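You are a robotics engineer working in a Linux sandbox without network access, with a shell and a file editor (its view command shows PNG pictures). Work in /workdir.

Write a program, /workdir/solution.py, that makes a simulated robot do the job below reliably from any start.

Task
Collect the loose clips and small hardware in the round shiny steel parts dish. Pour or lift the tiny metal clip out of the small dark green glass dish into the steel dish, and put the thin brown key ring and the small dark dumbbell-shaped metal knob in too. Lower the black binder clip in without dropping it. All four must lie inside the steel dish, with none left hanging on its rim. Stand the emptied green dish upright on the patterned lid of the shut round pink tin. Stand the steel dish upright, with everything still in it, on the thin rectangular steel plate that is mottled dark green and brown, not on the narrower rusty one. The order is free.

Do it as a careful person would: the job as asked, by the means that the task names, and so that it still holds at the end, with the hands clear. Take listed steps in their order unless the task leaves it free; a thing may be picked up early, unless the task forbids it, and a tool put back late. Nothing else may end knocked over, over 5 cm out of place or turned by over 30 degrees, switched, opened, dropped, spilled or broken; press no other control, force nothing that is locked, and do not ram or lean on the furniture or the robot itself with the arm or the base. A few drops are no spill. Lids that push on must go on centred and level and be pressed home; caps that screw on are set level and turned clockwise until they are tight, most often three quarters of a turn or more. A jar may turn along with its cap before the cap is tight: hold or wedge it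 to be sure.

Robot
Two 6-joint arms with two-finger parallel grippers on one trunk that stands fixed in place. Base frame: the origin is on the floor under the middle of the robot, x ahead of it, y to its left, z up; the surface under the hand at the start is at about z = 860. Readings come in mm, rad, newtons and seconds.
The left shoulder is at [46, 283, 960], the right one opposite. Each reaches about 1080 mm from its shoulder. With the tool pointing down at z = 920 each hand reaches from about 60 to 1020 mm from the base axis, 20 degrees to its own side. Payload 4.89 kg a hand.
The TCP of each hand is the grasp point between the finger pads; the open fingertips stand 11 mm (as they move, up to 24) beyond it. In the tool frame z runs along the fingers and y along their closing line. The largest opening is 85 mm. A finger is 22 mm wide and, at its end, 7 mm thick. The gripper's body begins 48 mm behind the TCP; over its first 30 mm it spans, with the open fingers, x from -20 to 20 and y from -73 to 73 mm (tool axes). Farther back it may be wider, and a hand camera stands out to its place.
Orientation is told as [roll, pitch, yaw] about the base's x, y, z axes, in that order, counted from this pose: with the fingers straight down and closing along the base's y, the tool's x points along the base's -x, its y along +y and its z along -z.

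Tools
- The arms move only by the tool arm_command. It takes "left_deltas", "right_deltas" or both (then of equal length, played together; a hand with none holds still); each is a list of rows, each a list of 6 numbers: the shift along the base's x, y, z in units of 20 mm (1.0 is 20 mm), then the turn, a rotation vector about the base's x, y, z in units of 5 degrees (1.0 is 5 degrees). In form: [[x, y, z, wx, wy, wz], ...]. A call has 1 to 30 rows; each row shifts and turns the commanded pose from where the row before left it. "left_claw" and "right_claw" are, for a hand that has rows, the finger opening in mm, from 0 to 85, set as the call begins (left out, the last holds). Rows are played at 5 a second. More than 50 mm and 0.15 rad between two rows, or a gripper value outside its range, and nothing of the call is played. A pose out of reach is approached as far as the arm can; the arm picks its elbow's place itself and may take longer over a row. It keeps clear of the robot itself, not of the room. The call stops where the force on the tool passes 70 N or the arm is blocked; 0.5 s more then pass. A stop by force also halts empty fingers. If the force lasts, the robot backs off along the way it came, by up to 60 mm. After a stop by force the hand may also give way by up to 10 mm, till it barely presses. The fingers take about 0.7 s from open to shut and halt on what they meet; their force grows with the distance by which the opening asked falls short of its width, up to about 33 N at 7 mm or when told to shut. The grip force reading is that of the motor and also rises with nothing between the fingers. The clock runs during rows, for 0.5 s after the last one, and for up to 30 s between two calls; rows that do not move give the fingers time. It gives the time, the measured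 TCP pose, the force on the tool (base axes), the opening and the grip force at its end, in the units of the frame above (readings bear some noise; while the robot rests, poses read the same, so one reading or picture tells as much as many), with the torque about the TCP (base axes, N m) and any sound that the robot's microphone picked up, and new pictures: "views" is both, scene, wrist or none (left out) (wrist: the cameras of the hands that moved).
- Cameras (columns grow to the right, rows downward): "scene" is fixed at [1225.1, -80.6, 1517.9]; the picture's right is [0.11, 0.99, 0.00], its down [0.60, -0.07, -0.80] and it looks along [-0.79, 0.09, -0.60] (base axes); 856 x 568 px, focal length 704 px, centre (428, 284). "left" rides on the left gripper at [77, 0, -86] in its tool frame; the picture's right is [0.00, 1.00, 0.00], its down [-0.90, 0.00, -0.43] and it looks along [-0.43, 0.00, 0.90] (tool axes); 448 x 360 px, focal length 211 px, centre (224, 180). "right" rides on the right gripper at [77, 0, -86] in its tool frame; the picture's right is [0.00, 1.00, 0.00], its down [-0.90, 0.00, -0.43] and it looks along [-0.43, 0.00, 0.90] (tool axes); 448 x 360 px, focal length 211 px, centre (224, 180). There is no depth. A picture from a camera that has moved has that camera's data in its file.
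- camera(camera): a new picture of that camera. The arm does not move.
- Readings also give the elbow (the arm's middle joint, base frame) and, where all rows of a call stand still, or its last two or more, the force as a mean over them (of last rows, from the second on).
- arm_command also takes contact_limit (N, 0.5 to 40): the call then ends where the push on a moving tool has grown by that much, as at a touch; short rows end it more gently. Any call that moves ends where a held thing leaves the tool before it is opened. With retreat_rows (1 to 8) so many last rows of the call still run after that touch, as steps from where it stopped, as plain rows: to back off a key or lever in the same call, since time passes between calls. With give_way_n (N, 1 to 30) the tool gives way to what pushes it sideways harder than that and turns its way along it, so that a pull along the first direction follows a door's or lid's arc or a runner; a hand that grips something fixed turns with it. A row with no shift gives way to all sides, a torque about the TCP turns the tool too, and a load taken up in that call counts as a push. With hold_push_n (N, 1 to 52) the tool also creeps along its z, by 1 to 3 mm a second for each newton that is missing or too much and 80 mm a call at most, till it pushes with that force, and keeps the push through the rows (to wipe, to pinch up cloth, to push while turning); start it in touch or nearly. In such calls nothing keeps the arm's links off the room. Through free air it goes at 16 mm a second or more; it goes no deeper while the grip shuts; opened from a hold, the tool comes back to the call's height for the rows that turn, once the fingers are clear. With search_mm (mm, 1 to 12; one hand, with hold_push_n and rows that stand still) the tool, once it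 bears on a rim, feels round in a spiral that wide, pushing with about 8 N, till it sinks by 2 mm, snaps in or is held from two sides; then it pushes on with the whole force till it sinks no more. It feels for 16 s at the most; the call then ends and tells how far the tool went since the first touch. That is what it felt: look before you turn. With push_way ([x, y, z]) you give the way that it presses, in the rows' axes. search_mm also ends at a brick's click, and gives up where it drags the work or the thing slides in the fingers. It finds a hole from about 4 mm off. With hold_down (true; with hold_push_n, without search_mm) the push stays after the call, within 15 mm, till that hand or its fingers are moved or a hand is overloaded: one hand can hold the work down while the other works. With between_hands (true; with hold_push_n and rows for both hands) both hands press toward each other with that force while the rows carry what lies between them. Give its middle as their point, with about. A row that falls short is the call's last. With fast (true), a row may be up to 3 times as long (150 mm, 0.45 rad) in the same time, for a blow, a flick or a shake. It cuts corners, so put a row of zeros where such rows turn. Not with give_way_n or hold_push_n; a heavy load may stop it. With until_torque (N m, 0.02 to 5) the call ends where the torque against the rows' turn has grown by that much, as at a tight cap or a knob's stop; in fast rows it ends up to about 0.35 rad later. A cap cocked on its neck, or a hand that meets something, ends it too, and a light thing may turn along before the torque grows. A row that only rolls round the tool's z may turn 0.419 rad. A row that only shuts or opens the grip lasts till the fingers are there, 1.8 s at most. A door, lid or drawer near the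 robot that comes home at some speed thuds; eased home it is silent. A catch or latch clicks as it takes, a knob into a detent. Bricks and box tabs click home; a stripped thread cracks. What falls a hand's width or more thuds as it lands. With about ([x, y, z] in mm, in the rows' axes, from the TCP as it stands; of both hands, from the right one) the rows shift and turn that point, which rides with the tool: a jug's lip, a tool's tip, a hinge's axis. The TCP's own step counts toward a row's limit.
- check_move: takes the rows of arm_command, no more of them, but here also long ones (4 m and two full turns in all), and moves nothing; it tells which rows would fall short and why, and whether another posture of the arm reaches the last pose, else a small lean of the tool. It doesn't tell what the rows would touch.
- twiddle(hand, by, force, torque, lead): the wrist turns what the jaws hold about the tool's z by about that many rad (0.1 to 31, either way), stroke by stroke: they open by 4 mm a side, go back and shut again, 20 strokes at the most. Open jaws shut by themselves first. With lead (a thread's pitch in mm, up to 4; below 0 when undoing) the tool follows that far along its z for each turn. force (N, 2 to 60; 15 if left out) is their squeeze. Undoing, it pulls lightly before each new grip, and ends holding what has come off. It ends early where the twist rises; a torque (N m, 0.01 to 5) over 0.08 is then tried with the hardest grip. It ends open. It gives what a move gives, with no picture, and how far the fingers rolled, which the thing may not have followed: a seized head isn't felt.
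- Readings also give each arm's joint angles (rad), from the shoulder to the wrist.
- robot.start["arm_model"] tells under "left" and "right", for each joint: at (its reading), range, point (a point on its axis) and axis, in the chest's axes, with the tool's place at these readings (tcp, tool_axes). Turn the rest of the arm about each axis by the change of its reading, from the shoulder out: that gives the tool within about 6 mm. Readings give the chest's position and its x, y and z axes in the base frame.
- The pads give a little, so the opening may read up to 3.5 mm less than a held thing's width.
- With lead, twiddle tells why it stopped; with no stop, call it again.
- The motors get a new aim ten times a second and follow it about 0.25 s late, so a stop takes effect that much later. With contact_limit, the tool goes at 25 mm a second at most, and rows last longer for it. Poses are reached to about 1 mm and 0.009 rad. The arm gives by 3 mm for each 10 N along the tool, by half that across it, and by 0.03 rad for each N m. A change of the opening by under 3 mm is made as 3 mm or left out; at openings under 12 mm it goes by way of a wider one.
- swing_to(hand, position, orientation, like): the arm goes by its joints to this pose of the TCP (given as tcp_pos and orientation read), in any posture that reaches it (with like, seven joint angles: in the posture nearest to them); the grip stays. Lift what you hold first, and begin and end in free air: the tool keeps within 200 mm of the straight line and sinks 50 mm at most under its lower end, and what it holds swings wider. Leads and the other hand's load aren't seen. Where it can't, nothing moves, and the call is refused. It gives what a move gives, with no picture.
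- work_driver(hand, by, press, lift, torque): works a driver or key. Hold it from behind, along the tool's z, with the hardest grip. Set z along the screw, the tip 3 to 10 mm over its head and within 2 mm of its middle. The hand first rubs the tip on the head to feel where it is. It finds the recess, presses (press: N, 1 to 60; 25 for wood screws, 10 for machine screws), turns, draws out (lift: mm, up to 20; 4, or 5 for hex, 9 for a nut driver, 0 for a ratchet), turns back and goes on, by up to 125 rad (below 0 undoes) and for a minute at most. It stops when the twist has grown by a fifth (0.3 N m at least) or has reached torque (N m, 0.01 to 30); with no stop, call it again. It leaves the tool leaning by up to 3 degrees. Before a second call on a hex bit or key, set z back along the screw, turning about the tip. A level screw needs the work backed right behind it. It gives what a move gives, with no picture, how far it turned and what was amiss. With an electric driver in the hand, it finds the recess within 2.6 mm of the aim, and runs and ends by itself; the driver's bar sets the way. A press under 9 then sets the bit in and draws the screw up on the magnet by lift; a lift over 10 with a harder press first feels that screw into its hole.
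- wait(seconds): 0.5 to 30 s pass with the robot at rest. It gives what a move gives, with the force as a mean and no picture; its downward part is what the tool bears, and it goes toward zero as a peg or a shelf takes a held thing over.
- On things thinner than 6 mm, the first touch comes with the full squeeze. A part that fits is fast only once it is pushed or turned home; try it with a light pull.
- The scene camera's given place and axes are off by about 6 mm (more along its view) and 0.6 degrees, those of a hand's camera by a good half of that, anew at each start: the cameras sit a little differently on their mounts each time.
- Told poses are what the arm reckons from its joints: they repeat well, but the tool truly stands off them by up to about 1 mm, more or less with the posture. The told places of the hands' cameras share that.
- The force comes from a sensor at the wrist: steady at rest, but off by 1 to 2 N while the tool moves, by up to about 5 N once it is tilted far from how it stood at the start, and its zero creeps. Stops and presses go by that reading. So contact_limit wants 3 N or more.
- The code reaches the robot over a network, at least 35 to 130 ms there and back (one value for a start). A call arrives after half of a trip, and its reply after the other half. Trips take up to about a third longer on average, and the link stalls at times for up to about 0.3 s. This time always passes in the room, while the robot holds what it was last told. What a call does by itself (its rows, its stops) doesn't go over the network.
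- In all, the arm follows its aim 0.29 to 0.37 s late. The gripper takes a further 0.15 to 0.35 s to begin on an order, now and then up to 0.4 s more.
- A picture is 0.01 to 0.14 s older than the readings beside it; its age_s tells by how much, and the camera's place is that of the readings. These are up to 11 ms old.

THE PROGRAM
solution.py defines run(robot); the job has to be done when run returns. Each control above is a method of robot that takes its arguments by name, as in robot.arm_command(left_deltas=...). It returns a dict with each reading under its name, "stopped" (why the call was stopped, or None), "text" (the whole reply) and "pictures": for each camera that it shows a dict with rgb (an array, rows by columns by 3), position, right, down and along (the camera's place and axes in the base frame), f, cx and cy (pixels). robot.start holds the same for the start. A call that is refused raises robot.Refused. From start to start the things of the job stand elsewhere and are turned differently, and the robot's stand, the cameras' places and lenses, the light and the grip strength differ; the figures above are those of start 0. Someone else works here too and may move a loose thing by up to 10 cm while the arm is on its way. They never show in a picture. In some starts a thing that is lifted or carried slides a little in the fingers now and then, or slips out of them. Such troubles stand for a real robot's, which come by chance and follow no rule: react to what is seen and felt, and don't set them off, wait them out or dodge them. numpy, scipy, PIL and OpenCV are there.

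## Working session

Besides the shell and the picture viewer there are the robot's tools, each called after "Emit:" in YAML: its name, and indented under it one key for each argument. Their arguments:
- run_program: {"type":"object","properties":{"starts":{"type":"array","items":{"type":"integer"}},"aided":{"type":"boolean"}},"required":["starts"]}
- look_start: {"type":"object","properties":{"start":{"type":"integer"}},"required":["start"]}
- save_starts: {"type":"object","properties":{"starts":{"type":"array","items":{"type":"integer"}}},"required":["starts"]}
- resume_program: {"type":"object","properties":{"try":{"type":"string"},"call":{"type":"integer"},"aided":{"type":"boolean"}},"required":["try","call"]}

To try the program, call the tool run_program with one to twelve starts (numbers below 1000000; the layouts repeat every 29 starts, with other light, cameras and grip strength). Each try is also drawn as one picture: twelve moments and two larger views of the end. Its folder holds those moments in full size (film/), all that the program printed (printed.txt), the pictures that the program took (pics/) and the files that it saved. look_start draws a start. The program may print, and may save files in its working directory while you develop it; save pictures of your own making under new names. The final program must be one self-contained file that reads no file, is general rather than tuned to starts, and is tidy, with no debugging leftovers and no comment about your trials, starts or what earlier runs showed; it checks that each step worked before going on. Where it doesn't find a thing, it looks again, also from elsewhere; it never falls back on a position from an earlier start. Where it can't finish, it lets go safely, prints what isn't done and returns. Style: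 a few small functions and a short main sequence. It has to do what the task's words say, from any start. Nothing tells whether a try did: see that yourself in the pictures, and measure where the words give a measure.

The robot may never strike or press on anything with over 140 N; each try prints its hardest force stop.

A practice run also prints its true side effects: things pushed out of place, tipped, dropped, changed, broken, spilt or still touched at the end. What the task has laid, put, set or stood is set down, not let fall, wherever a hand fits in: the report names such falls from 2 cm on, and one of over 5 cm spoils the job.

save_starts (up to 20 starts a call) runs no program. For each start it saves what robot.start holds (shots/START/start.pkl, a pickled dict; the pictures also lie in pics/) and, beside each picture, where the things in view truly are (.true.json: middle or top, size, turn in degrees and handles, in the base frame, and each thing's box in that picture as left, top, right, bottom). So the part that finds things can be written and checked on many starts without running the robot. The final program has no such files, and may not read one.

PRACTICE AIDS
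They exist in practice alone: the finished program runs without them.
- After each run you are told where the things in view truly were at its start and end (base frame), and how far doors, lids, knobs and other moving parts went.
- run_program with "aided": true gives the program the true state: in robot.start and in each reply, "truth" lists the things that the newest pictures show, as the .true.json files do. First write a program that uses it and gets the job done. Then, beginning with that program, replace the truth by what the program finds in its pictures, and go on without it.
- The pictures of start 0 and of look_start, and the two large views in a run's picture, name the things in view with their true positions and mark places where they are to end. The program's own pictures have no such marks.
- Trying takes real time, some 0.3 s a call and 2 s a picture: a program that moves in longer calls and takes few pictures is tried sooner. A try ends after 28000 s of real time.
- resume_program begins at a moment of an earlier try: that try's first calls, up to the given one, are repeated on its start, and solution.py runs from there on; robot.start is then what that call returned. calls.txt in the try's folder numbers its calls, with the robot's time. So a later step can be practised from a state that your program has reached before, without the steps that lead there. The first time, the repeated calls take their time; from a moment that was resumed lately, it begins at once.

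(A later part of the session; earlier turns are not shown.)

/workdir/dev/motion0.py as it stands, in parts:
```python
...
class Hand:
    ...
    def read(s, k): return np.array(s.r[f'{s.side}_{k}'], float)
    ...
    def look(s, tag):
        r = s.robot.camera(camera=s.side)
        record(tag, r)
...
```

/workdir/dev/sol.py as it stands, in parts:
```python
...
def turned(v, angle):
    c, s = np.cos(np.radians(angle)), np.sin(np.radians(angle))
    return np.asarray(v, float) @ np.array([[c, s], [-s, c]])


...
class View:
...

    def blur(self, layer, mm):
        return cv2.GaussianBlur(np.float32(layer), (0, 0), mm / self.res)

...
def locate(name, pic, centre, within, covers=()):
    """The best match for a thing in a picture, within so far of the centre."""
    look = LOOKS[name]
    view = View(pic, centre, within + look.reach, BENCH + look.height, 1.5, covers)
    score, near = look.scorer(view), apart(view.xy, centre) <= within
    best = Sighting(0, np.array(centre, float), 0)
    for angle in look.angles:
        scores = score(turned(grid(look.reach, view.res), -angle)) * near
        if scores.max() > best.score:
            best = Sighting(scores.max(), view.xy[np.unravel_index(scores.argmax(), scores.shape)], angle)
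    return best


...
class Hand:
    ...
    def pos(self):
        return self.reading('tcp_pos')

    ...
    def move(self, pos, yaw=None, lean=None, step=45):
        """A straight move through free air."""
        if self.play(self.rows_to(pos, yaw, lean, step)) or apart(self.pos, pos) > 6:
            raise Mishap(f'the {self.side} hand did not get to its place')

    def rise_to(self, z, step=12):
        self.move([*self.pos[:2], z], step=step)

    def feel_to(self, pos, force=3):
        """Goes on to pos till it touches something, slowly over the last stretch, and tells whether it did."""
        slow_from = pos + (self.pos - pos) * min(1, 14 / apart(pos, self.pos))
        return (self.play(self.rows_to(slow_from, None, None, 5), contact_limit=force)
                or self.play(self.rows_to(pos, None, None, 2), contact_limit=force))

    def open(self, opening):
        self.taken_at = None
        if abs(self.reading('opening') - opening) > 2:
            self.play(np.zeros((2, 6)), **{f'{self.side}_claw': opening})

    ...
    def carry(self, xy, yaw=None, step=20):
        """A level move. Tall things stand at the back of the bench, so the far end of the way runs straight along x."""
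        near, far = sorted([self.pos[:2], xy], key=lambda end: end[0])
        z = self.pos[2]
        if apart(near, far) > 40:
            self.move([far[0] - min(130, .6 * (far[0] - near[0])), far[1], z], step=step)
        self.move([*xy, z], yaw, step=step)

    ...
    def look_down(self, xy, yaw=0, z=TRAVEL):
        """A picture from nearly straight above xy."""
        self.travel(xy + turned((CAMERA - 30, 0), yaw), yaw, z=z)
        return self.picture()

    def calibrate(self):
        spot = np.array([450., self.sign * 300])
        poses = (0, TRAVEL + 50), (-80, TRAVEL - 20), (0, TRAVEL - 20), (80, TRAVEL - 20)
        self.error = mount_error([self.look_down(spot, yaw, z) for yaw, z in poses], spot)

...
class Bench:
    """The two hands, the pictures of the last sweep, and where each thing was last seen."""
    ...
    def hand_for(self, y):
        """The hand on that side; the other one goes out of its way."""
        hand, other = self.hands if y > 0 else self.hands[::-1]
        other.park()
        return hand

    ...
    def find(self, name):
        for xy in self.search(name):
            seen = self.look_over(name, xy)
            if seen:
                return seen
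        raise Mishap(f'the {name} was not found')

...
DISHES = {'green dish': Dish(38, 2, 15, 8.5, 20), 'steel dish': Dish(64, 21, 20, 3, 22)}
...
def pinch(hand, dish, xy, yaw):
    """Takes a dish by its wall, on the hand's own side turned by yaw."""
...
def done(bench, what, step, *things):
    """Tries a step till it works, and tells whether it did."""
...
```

```bash
cd /workdir; grep -v ' r 190 ' runs/009_start49/log.txt | sed 's/ T \[[^]]*\]//' | cut -c1-170; tail -1 runs/009_start50/log.txt
```

```text
  26.6 STEP put the binder clip in the steel dish
  62.5   locate steel dish r 100 at [495. -10.] -> 0.71 [490.5  -8.5] 0 | true [492.0, -10.0, 881.0] 161.0 0.0s pic 20
  88.9   locate binder clip r 100 at [ 616. -276.] -> 0.77 [ 613.5 -279.5] 56 | true [618.0, -271.0, 871.0] -30.0 1.2s pic 21
  93.9   call 50 right [ 613.8 -278.8 1030.2] open 64.4 F [0.6, -0.6, 0.6] claw 64 
  99.8   call 53 right [ 613.3 -278.9  879.6] open 64.4 F [-0.1, -0.4, 0.7] claw None touch
 103.2   call 55 right [ 613.4 -278.9  884. ] open 50.0 F [0.1, -0.6, 3.1] claw 0 
 110.0   locate steel dish r 120 at [490.  -8.] -> 0.79 [492. -10.] 0 | true [492.0, -10.0, 881.0] 161.0 0.0s pic 22
 113.9   call 61 right [502.1   5.9 896.4] open 50.0 F [0.4, -1.0, 0.9] claw None touch
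 115.5   call 62 right [502.1   5.9 896.4] open 58.5 F [0.2, -0.9, 0.6] claw 58 
 117.0   not_bare True
 117.0 STEP put the key ring in the steel dish
 121.8   locate steel dish r 100 at [492. -10.] -> 0.71 [490.5  -8.5] 0 | true [492.0, -10.0, 881.0] 161.0 0.0s pic 24
 153.3   locate key ring r 100 at [ 400. -144.] -> 0.49 [ 399. -145.] 120 | true [410.0, -167.0, 864.0] 119.0 2.3s pic 25
 159.8   call 71 right [ 399.7 -145.3 1029.7] open 26.3 F [-0.1, -0.4, 0.3] claw 26 
 165.9   call 74 right [ 399.2 -145.1  883.6] open 26.3 F [0.1, -1.2, 0.9] claw None touch
 168.4   call 76 right [ 399.2 -144.9  884.6] open 8.1 F [0.2, -0.8, 1.2] claw 0 
 173.8   locate steel dish r 120 at [490.  -8.] -> 0.60 [492.  -7.] 0 | true [492.0, -10.0, 881.0] 161.0 0.0s pic 26
 177.5   call 82 right [459.3  12.2 898.7] open 8.1 F [0.9, -1.1, 0.4] claw None touch
 179.1   call 83 right [459.3  12.2 898.7] open 16.6 F [0.7, -1.0, -0.2] claw 16.5 
 180.6   not_bare True
 180.6 STEP put the metal clip in the steel dish
 185.3   locate steel dish r 100 at [492.  -7.] -> 0.71 [490.5  -8.5] 0 | true [492.0, -10.0, 881.0] 161.0 0.0s pic 28
 192.1   locate green dish r 100 at [598. 200.] -> 0.78 [600.  200.5] 0 | true [600.0, 200.0, 866.0] 90.0 0.0s pic 29
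 193.2   locate metal clip r 100 at [600. 200.] -> 0.90 [597.  197.5] 132 | true [600.0, 200.0, 868.0] 90.0 0.3s pic 30
 197.4   call 95 left [ 597.3  197.6 1030. ] open 29.6 F [-0.1, 0.7, -0.4] claw 30 
 203.0   call 98 left [596.9 197.5 888.4] open 29.6 F [0.1, 0.4, 0.8] claw None touch
 205.7   call 100 left [596.9 197.2 891.5] open 8.5 F [-0.6, 0.1, -0.7] claw 0 
 212.8   locate steel dish r 120 at [490.  -8.] -> 0.77 [493.5  -8.5] 0 | true [492.0, -10.0, 881.0] 161.0 0.0s pic 31
 216.7   call 106 left [487.1 -28.9 900.5] open 8.5 F [-0.3, 0.6, 0.4] claw None touch
 218.2   call 107 left [487.1 -28.9 900.5] open 16.6 F [-0.3, 0.6, 0.0] claw 16.5 
 219.8   not_bare True
 219.8 STEP put the knob in the steel dish
 227.9   locate steel dish r 100 at [494.  -8.] -> 0.71 [490.5  -8.5] 0 | true [492.0, -10.0, 881.0] 161.0 0.0s pic 33
 248.4   locate knob r 100 at [766. 152.] -> 0.81 [766.5 152.5] 90 | true [766.0, 151.0, 871.0] 90.0 0.3s pic 34
 253.6   call 118 left [ 767.3  153.  1029.9] open 38.1 F [0.2, 0.7, -0.4] claw 38 
 259.9   call 121 left [766.2 152.2 882.7] open 38.1 F [-0.1, 0.4, 0.6] claw None touch
 262.4   call 123 left [766.5 152.2 884.5] open 21.8 F [-0.1, 1.1, -0.1] claw 0 
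 269.2   locate steel dish r 120 at [490.  -8.] -> 0.77 [493.5  -8.5] 0 | true [492.0, -10.0, 881.0] 161.0 0.0s pic 35
 273.2   call 129 left [514.2 -29.6 899.1] open 21.8 F [0.2, 0.2, 0.5] claw None touch
 274.7   call 130 left [514.2 -29.6 899.2] open 30.3 F [-0.6, 0.7, 0.0] claw 30 
 276.3   not_bare True
 276.3 STEP stand the green dish on the tin
 281.6   locate tin r 100 at [732. 324.] -> 0.74 [732.  324.5] 0 | true [732.0, 323.0, 876.0] 90.0 0.0s pic 37
 283.4   locate green dish r 100 at [600. 200.] -> 0.82 [600.  200.5] 0 | true [600.0, 200.0, 866.0] 90.0 0.0s pic 38
 286.2   call 139 left [ 600.5  256.7 1030.1] open 23.7 F [-1.5, 0.4, -0.2] claw 24 
 292.3   call 142 left [599.5 245.3 887.3] open 23.7 F [0.1, 1.2, 0.0] claw None touch
 294.8   call 144 left [599.4 245.2 888.4] open 8.5 F [-0.7, 0.8, 0.0] claw 0 
 301.4   locate tin r 120 at [732. 324.] -> 0.63 [733.5 323. ] 0 | true [732.0, 323.0, 876.0] 90.0 0.0s pic 39
 305.0   call 150 left [731.9 369.5 907.6] open 8.5 F [0.2, 2.0, 0.5] claw None touch
 306.5   call 151 left [731.9 369.5 907.5] open 23.7 F [-0.3, 1.8, -0.2] claw 24 
 310.8   locate green dish r 100 at [732. 325.] -> 0.82 [734.  326.3] 0 | true [732.0, 325.0, 885.0] 89.0 0.0s pic 40
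 310.8 STEP stand the steel dish on the plate
 328.1   locate plate r 100 at [ 603. -239.] -> 0.83 [ 603.  -237.5] 144 | true [601.0, -239.0, 861.0] -41.0 0.7s pic 41
 330.7   locate steel dish r 100 at [494.  -8.] -> 0.69 [490.5  -8.5] 0 | true [492.0, -10.0, 881.0] 161.0 0.0s pic 42
 333.7   call 162 right [ 490.5  -97.8 1030.3] open 24.1 F [0.6, -1.7, -0.5] claw 24 
 341.5   call 166 right [490.4 -81.4 903.1] open 4.4 F [-1.9, -1.7, 1.1] claw 0 
 352.2   call 171 right [ 602.8 -309.8  905. ] open 4.4 F [1.1, -1.9, -1.0] claw None touch
 354.2   call 172 right [ 602.8 -309.8  905. ] open 24.1 F [1.0, -2.1, 0.7] claw 24 
 359.0   locate steel dish r 100 at [ 603. -237.] -> 0.66 [ 607.4 -236.9] 0 | true [605.0, -238.0, 883.0] 160.0 0.0s pic 43
 361.7 END cpu 109
 367.8 END cpu 109
```

View /workdir/runs/009_start49/film.png

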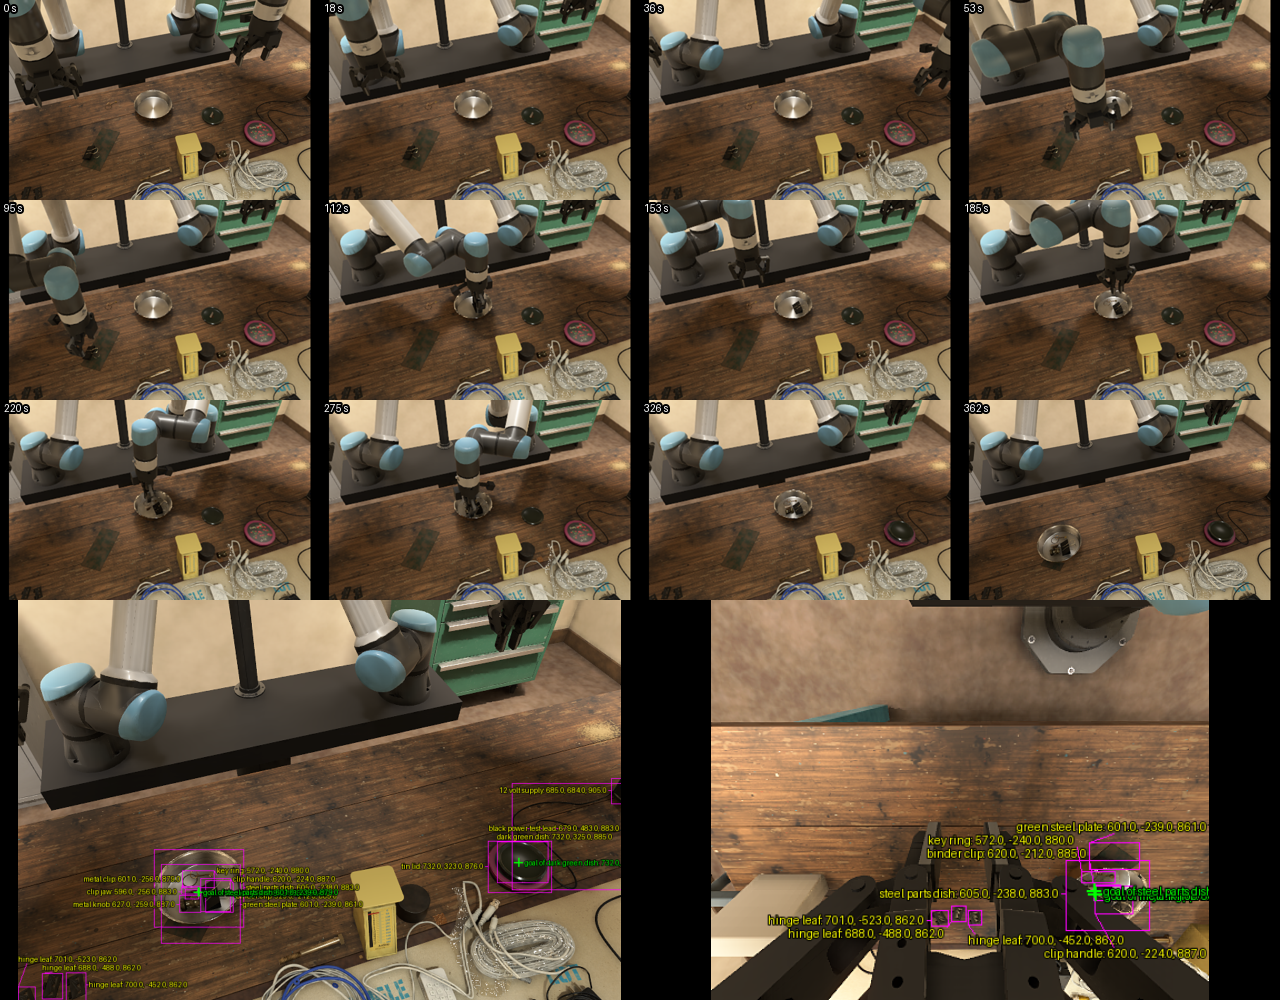

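```bash
cd /workdir/dev && python - <<'E'
s=open('sol.py').read()
s=s.replace('''    def blur(self, layer, mm):''','''    def cropped(self):
        col, row, cols, rows = cv2.boundingRect(np.uint8(self.seen))
        for name in ('xy', 'seen', 'light', 'red', 'yellow', 'green'):
            setattr(self, name, getattr(self, name)[row:row + rows + 1, col:col + cols + 1])
        return self

    def blur(self, layer, mm):''')
s=s.replace("BENCH + look.height, 1.5, covers)\n","BENCH + look.height, 1.5, covers).cropped()\n")
open('sol.py','w').write(s)
E
cat > x_plate.py <<'E'

def run(robot):
    bench = Bench(robot)
    for hand in bench.hands:
        bench.hand_for(hand.sign).calibrate()
    done(bench, 'binder', collect, 'binder clip'); done(bench, 'ring', collect, 'key ring')
    plate = bench.find('plate'); dish = DISHES['steel dish']
    for k, off in enumerate([(0, 0), (0, 35), (50, 0), (0, -55), (-50, 50), (-90, 0), (0, 90), (8, -8)]):
        _TAG[0] = 'move'
        seen = bench.find('steel dish'); hand = bench.hand_for(-1)
        along = pinch(hand, dish, seen.xy, (0, 35, -35)[k % 3])
        offset, resting = hand.pos[:2] - seen.xy, hand.pos[2]
        goal = plate.xy + turned(off, plate.angle)
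        hand.rise_to(resting + 22, step=6); hand.carry(goal + offset, step=15)
        hand.feel_to([*hand.pos[:2], resting - 8], force=5); hand.open(24); hand.move(hand.pos - along * 50, step=10)
        bench.known['steel dish'] = goal
        _TAG[0] = 'chk%d' % k
        c = bench.find('steel dish').xy
        for d, yaw in (((0, 150), 0), ((0, -150), 0), ((150, 0), 90), ((-150, 0), 90)):
            hand.look_down(c + d, yaw)
E
cat sol.py x_plate.py harness.py > ../solution.py
```

```text
(no output)
```

Emit:
run_program:
  starts: [33,31,54]
  aided: true

```text
start 33: the program ran to its end; ended at 507 s after 294 calls; force stops 0; side effects: none; picture: runs/010_start33/film.png
truly, at the start (base frame, mm): binder clip middle [504.0, -281.0, 871.0], turned 86.0 degrees; steel parts dish middle [372.0, 43.0, 881.0], turned -124.0 degrees; metal clip middle [550.0, 200.0, 868.0], turned 90.0 degrees; key ring middle [431.0, -107.0, 864.0], turned -180.0 degrees; metal knob middle [716.0, 151.0, 871.0], turned 90.0 degrees; dark green dish middle [550.0, 200.0, 866.0], turned 90.0 degrees; tin lid middle [682.0, 323.0, 876.0], turned 90.0 degrees; green steel plate middle [482.0, -311.0, 861.0], turned 75.0 degrees; clip handle middle [516.0, -282.0, 873.0], turned to -0.0 degrees (shut 0.0, open 32.0); clip jaw middle [547.0, 197.0, 872.0], turned to -0.0 degrees (shut 0.0, open 25.0); scale pan middle [695.0, 25.0, 972.0], slid to 0.0 (shut 0.0, open 20.0); round tin middle [682.0, 323.0, 869.0], turned 90.0 degrees; hinge leaf middle [650.0, -452.0, 862.0], turned 98.0 degrees; round steel block middle [692.0, 101.0, 877.0], turned 90.0 degrees; long bolt middle [711.0, -87.0, 868.0], turned 90.0 degrees; gasket eye middle [757.0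, -126.0, 871.0], turned 88.0 degrees
truly, at the end (base frame, mm): binder clip middle [507.0, -281.0, 885.0], turned -1.0 degrees; steel parts dish middle [489.0, -305.0, 883.0], turned -127.0 degrees; metal clip middle [550.0, 200.0, 868.0], turned 90.0 degrees; key ring middle [460.0, -307.0, 880.0], turned 91.0 degrees; metal knob middle [716.0, 151.0, 871.0], turned 90.0 degrees; dark green dish middle [550.0, 200.0, 866.0], turned 90.0 degrees; tin lid middle [682.0, 323.0, 876.0], turned 90.0 degrees; green steel plate middle [483.0, -311.0, 861.0], turned 75.0 degrees; clip handle middle [507.0, -292.0, 887.0], turned to -0.0 degrees (shut 0.0, open 32.0); black power test lead middle [629.0, 482.0, 883.0]; hinge leaf middle [650.0, -452.0, 862.0], turned 98.0 degrees; hinge leaf middle [638.0, -488.0, 862.0], turned 76.0 degrees; clip jaw middle [547.0, 197.0, 872.0], turned to -0.0 degrees (shut 0.0, open 25.0); round tin middle [682.0, 323.0, 869.0], turned 90.0 degrees; hinge leaf middle [651.0, -524.0, 862.0], turned 110.0 degrees; long bolt middle [711.0, -87.0, 868.0], turned 90.0 degrees
truly, parts that move: clip handle turns from 0 (shut) to 32 (open) degrees: -0 at the start, -0 to -0 on the way, -0 at the end; clip jaw turns from 0 (shut) to 25 (open) degrees: -0 at the start, -0 to -0 on the way, -0 at the end; scale pan slides from 0 (shut) to 20 (open) mm: 0 at the start, 0 to 0 on the way, 0 at the end; supply switch turns from -12 (shut) to 12 (open) degrees: -12 at the start, -12 to -12 on the way, -12 at the end

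start 31: the program ran to its end; ended at 510 s after 288 calls; force stops 0; side effects: none; picture: runs/010_start31/film.png
truly, at the start (base frame, mm): binder clip middle [508.0, -431.0, 871.0], turned -5.0 degrees; steel parts dish middle [358.0, -26.0, 881.0], turned 51.0 degrees; key ring middle [440.0, -260.0, 864.0], turned 124.0 degrees; metal knob middle [666.0, 101.0, 871.0], turned 90.0 degrees; dark green dish middle [500.0, 150.0, 866.0], turned 90.0 degrees; tin lid middle [632.0, 273.0, 876.0], turned 90.0 degrees; green steel plate middle [479.0, -409.0, 861.0], turned -16.0 degrees; clip jaw middle [497.0, 147.0, 872.0], turned to -0.0 degrees (shut 0.0, open 25.0); scale pan middle [645.0, -25.0, 972.0], slid to 0.0 (shut 0.0, open 20.0); clip handle middle [507.0, -443.0, 873.0], turned to -0.0 degrees (shut 0.0, open 32.0); round steel block middle [642.0, 51.0, 877.0], turned 90.0 degrees; spring scale middle [666.0, -27.0, 904.0], turned 84.0 degrees; long bolt middle [661.0, -137.0, 868.0], turned 90.0 degrees; gasket eye middle [707.0, -176.0, 871.0], turned 88.0 degrees; round tin middle [632.0, 273.0, 869.0], turned 90.0 degrees; thin white lead middle [727.0, -156.0, 868.0]
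truly, at the end (base frame, mm): binder clip middle [481.0, -374.0, 885.0], turned 6.0 degrees; steel parts dish middle [468.0, -400.0, 883.0], turned 56.0 degrees; key ring middle [436.0, -408.0, 880.0], turned 96.0 degrees; metal knob middle [666.0, 101.0, 871.0], turned 90.0 degrees; dark green dish middle [500.0, 150.0, 866.0], turned 90.0 degrees; tin lid middle [632.0, 273.0, 876.0], turned 90.0 degrees; green steel plate middle [479.0, -411.0, 861.0], turned -15.0 degrees; clip handle middle [483.0, -385.0, 887.0], turned to -0.0 degrees (shut 0.0, open 32.0); red test plug middle [555.0, 595.0, 963.0], turned 90.0 degrees; black power test lead middle [579.0, 432.0, 883.0]; supply switch middle [619.0, 566.0, 908.0], turned to -12.0 degrees (shut -12.0, open 12.0); 12 volt supply middle [585.0, 634.0, 905.0], turned 0.0 degrees; hinge leaf middle [600.0, -502.0, 862.0], turned 98.0 degrees; hinge leaf middle [588.0, -538.0, 862.0], turned 76.0 degrees; round tin middle [632.0, 273.0, 869.0], turned 90.0 degrees; clip jaw middle [497.0, 147.0, 872.0], turned to -0.0 degrees (shut 0.0, open 25.0)
truly, parts that move: clip jaw turns from 0 (shut) to 25 (open) degrees: -0 at the start, -0 to -0 on the way, -0 at the end; scale pan slides from 0 (shut) to 20 (open) mm: 0 at the start, 0 to 0 on the way, 0 at the end; clip handle turns from 0 (shut) to 32 (open) degrees: -0 at the start, -0 to -0 on the way, -0 at the end; supply switch turns from -12 (shut) to 12 (open) degrees: -12 at the start, -12 to -12 on the way, -12 at the end; right key slides from 0 (shut) to 1 (open) mm: -0 at the start, -0 to -0 on the way, -0 at the end; up key slides from 0 (shut) to 1 (open) mm: -0 at the start, -0 to -0 on the way, -0 at the end; home key slides from 0 (shut) to 1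 (open) mm: -0 at the start, -0 to -0 on the way, -0 at the end; zoom in key slides from 0 (shut) to 1 (open) mm: -0 at the start, -0 to -0 on the way, -0 at the end

start 54: the program crashed; ended at 622 s after 377 calls; force stops 0; side effects: none; picture: runs/010_start54/film.png
truly, at the start (base frame, mm): binder clip middle [526.0, -224.0, 871.0], turned -75.0 degrees; steel parts dish middle [375.0, 110.0, 881.0], turned 25.0 degrees; metal clip middle [550.0, 200.0, 868.0], turned 90.0 degrees; key ring middle [500.0, -334.0, 864.0], turned 171.0 degrees; metal knob middle [716.0, 151.0, 871.0], turned 90.0 degrees; dark green dish middle [550.0, 200.0, 866.0], turned 90.0 degrees; tin lid middle [682.0, 323.0, 876.0], turned 90.0 degrees; green steel plate middle [537.0, -189.0, 861.0], turned -86.0 degrees; black power test lead middle [629.0, 482.0, 883.0]; round tin middle [682.0, 323.0, 869.0], turned 90.0 degrees; clip jaw middle [547.0, 197.0, 872.0], turned to -0.0 degrees (shut 0.0, open 25.0); scale pan middle [695.0, 25.0, 972.0], slid to 0.0 (shut 0.0, open 20.0); clip handle middle [515.0, -227.0, 873.0], turned to -0.0 degrees (shut 0.0, open 32.0); red test plug middle [605.0, 645.0, 963.0], turned 90.0 degrees; supply switch middle [669.0, 616.0, 908.0], turned to -12.0 degrees (shut -12.0, open 12.0); spring scale middle [716.0, 23.0, 904.0], turned 84.0 degrees
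truly, at the end (base frame, mm): binder clip middle [606.0, -153.0, 884.0], turned 1.0 degrees; steel parts dish middle [593.0, -177.0, 882.0], turned 26.0 degrees; metal clip middle [550.0, 200.0, 868.0], turned 90.0 degrees; key ring middle [559.0, -184.0, 881.0], turned 94.0 degrees; metal knob middle [716.0, 151.0, 871.0], turned 90.0 degrees; dark green dish middle [550.0, 200.0, 866.0], turned 90.0 degrees; tin lid middle [682.0, 323.0, 876.0], turned 90.0 degrees; green steel plate middle [538.0, -188.0, 861.0], turned -86.0 degrees; round tin middle [682.0, 323.0, 869.0], turned 90.0 degrees; black power test lead middle [629.0, 482.0, 883.0]; wrapped cable hank middle [779.0, 225.0, 882.0], turned 90.0 degrees; thin black lead middle [891.0, 263.0, 881.0]; clip jaw middle [547.0, 197.0, 872.0], turned to -0.0 degrees (shut 0.0, open 25.0); black video test lead middle [884.0, 490.0, 874.0]; round steel block middle [692.0, 101.0, 877.0], turned 90.0 degrees; plug-in adapter middle [947.0, 269.0, 879.0], turned 90.0 degrees
truly, parts that move: clip jaw turns from 0 (shut) to 25 (open) degrees: -0 at the start, -0 to -0 on the way, -0 at the end; scale pan slides from 0 (shut) to 20 (open) mm: 0 at the start, 0 to 0 on the way, 0 at the end; clip handle turns from 0 (shut) to 32 (open) degrees: -0 at the start, -0 to -0 on the way, -0 at the end; supply switch turns from -12 (shut) to 12 (open) degrees: -12 at the start, -12 to -12 on the way, -12 at the end; home key slides from 0 (shut) to 1 (open) mm: -0 at the start, -0 to -0 on the way, -0 at the end; zoom out key slides from 0 (shut) to 1 (open) mm: -0 at the start, -0 to -0 on the way, -0 at the end; blue up key slides from 0 (shut) to 1 (open) mm: -0 at the start, -0 to -0 on the way, -0 at the end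; blue right key slides from 0 (shut) to 1 (open) mm: -0 at the start, -0 to -0 on the way, -0 at the end
174 ring: the fingers did not shut on it
Traceback (most recent call last):
  File "solution.py", line 649, in run
    try: _run(_Robot(robot))
         ~~~~^^^^^^^^^^^^^^^
  File "solution.py", line 596, in run
    seen = bench.find('steel dish'); hand = bench.hand_for(-1)
  File "solution.py", line 444, in find
    raise Mishap(f'the {name} was not found')
<run_path>.Mishap: the steel dish was not found
```

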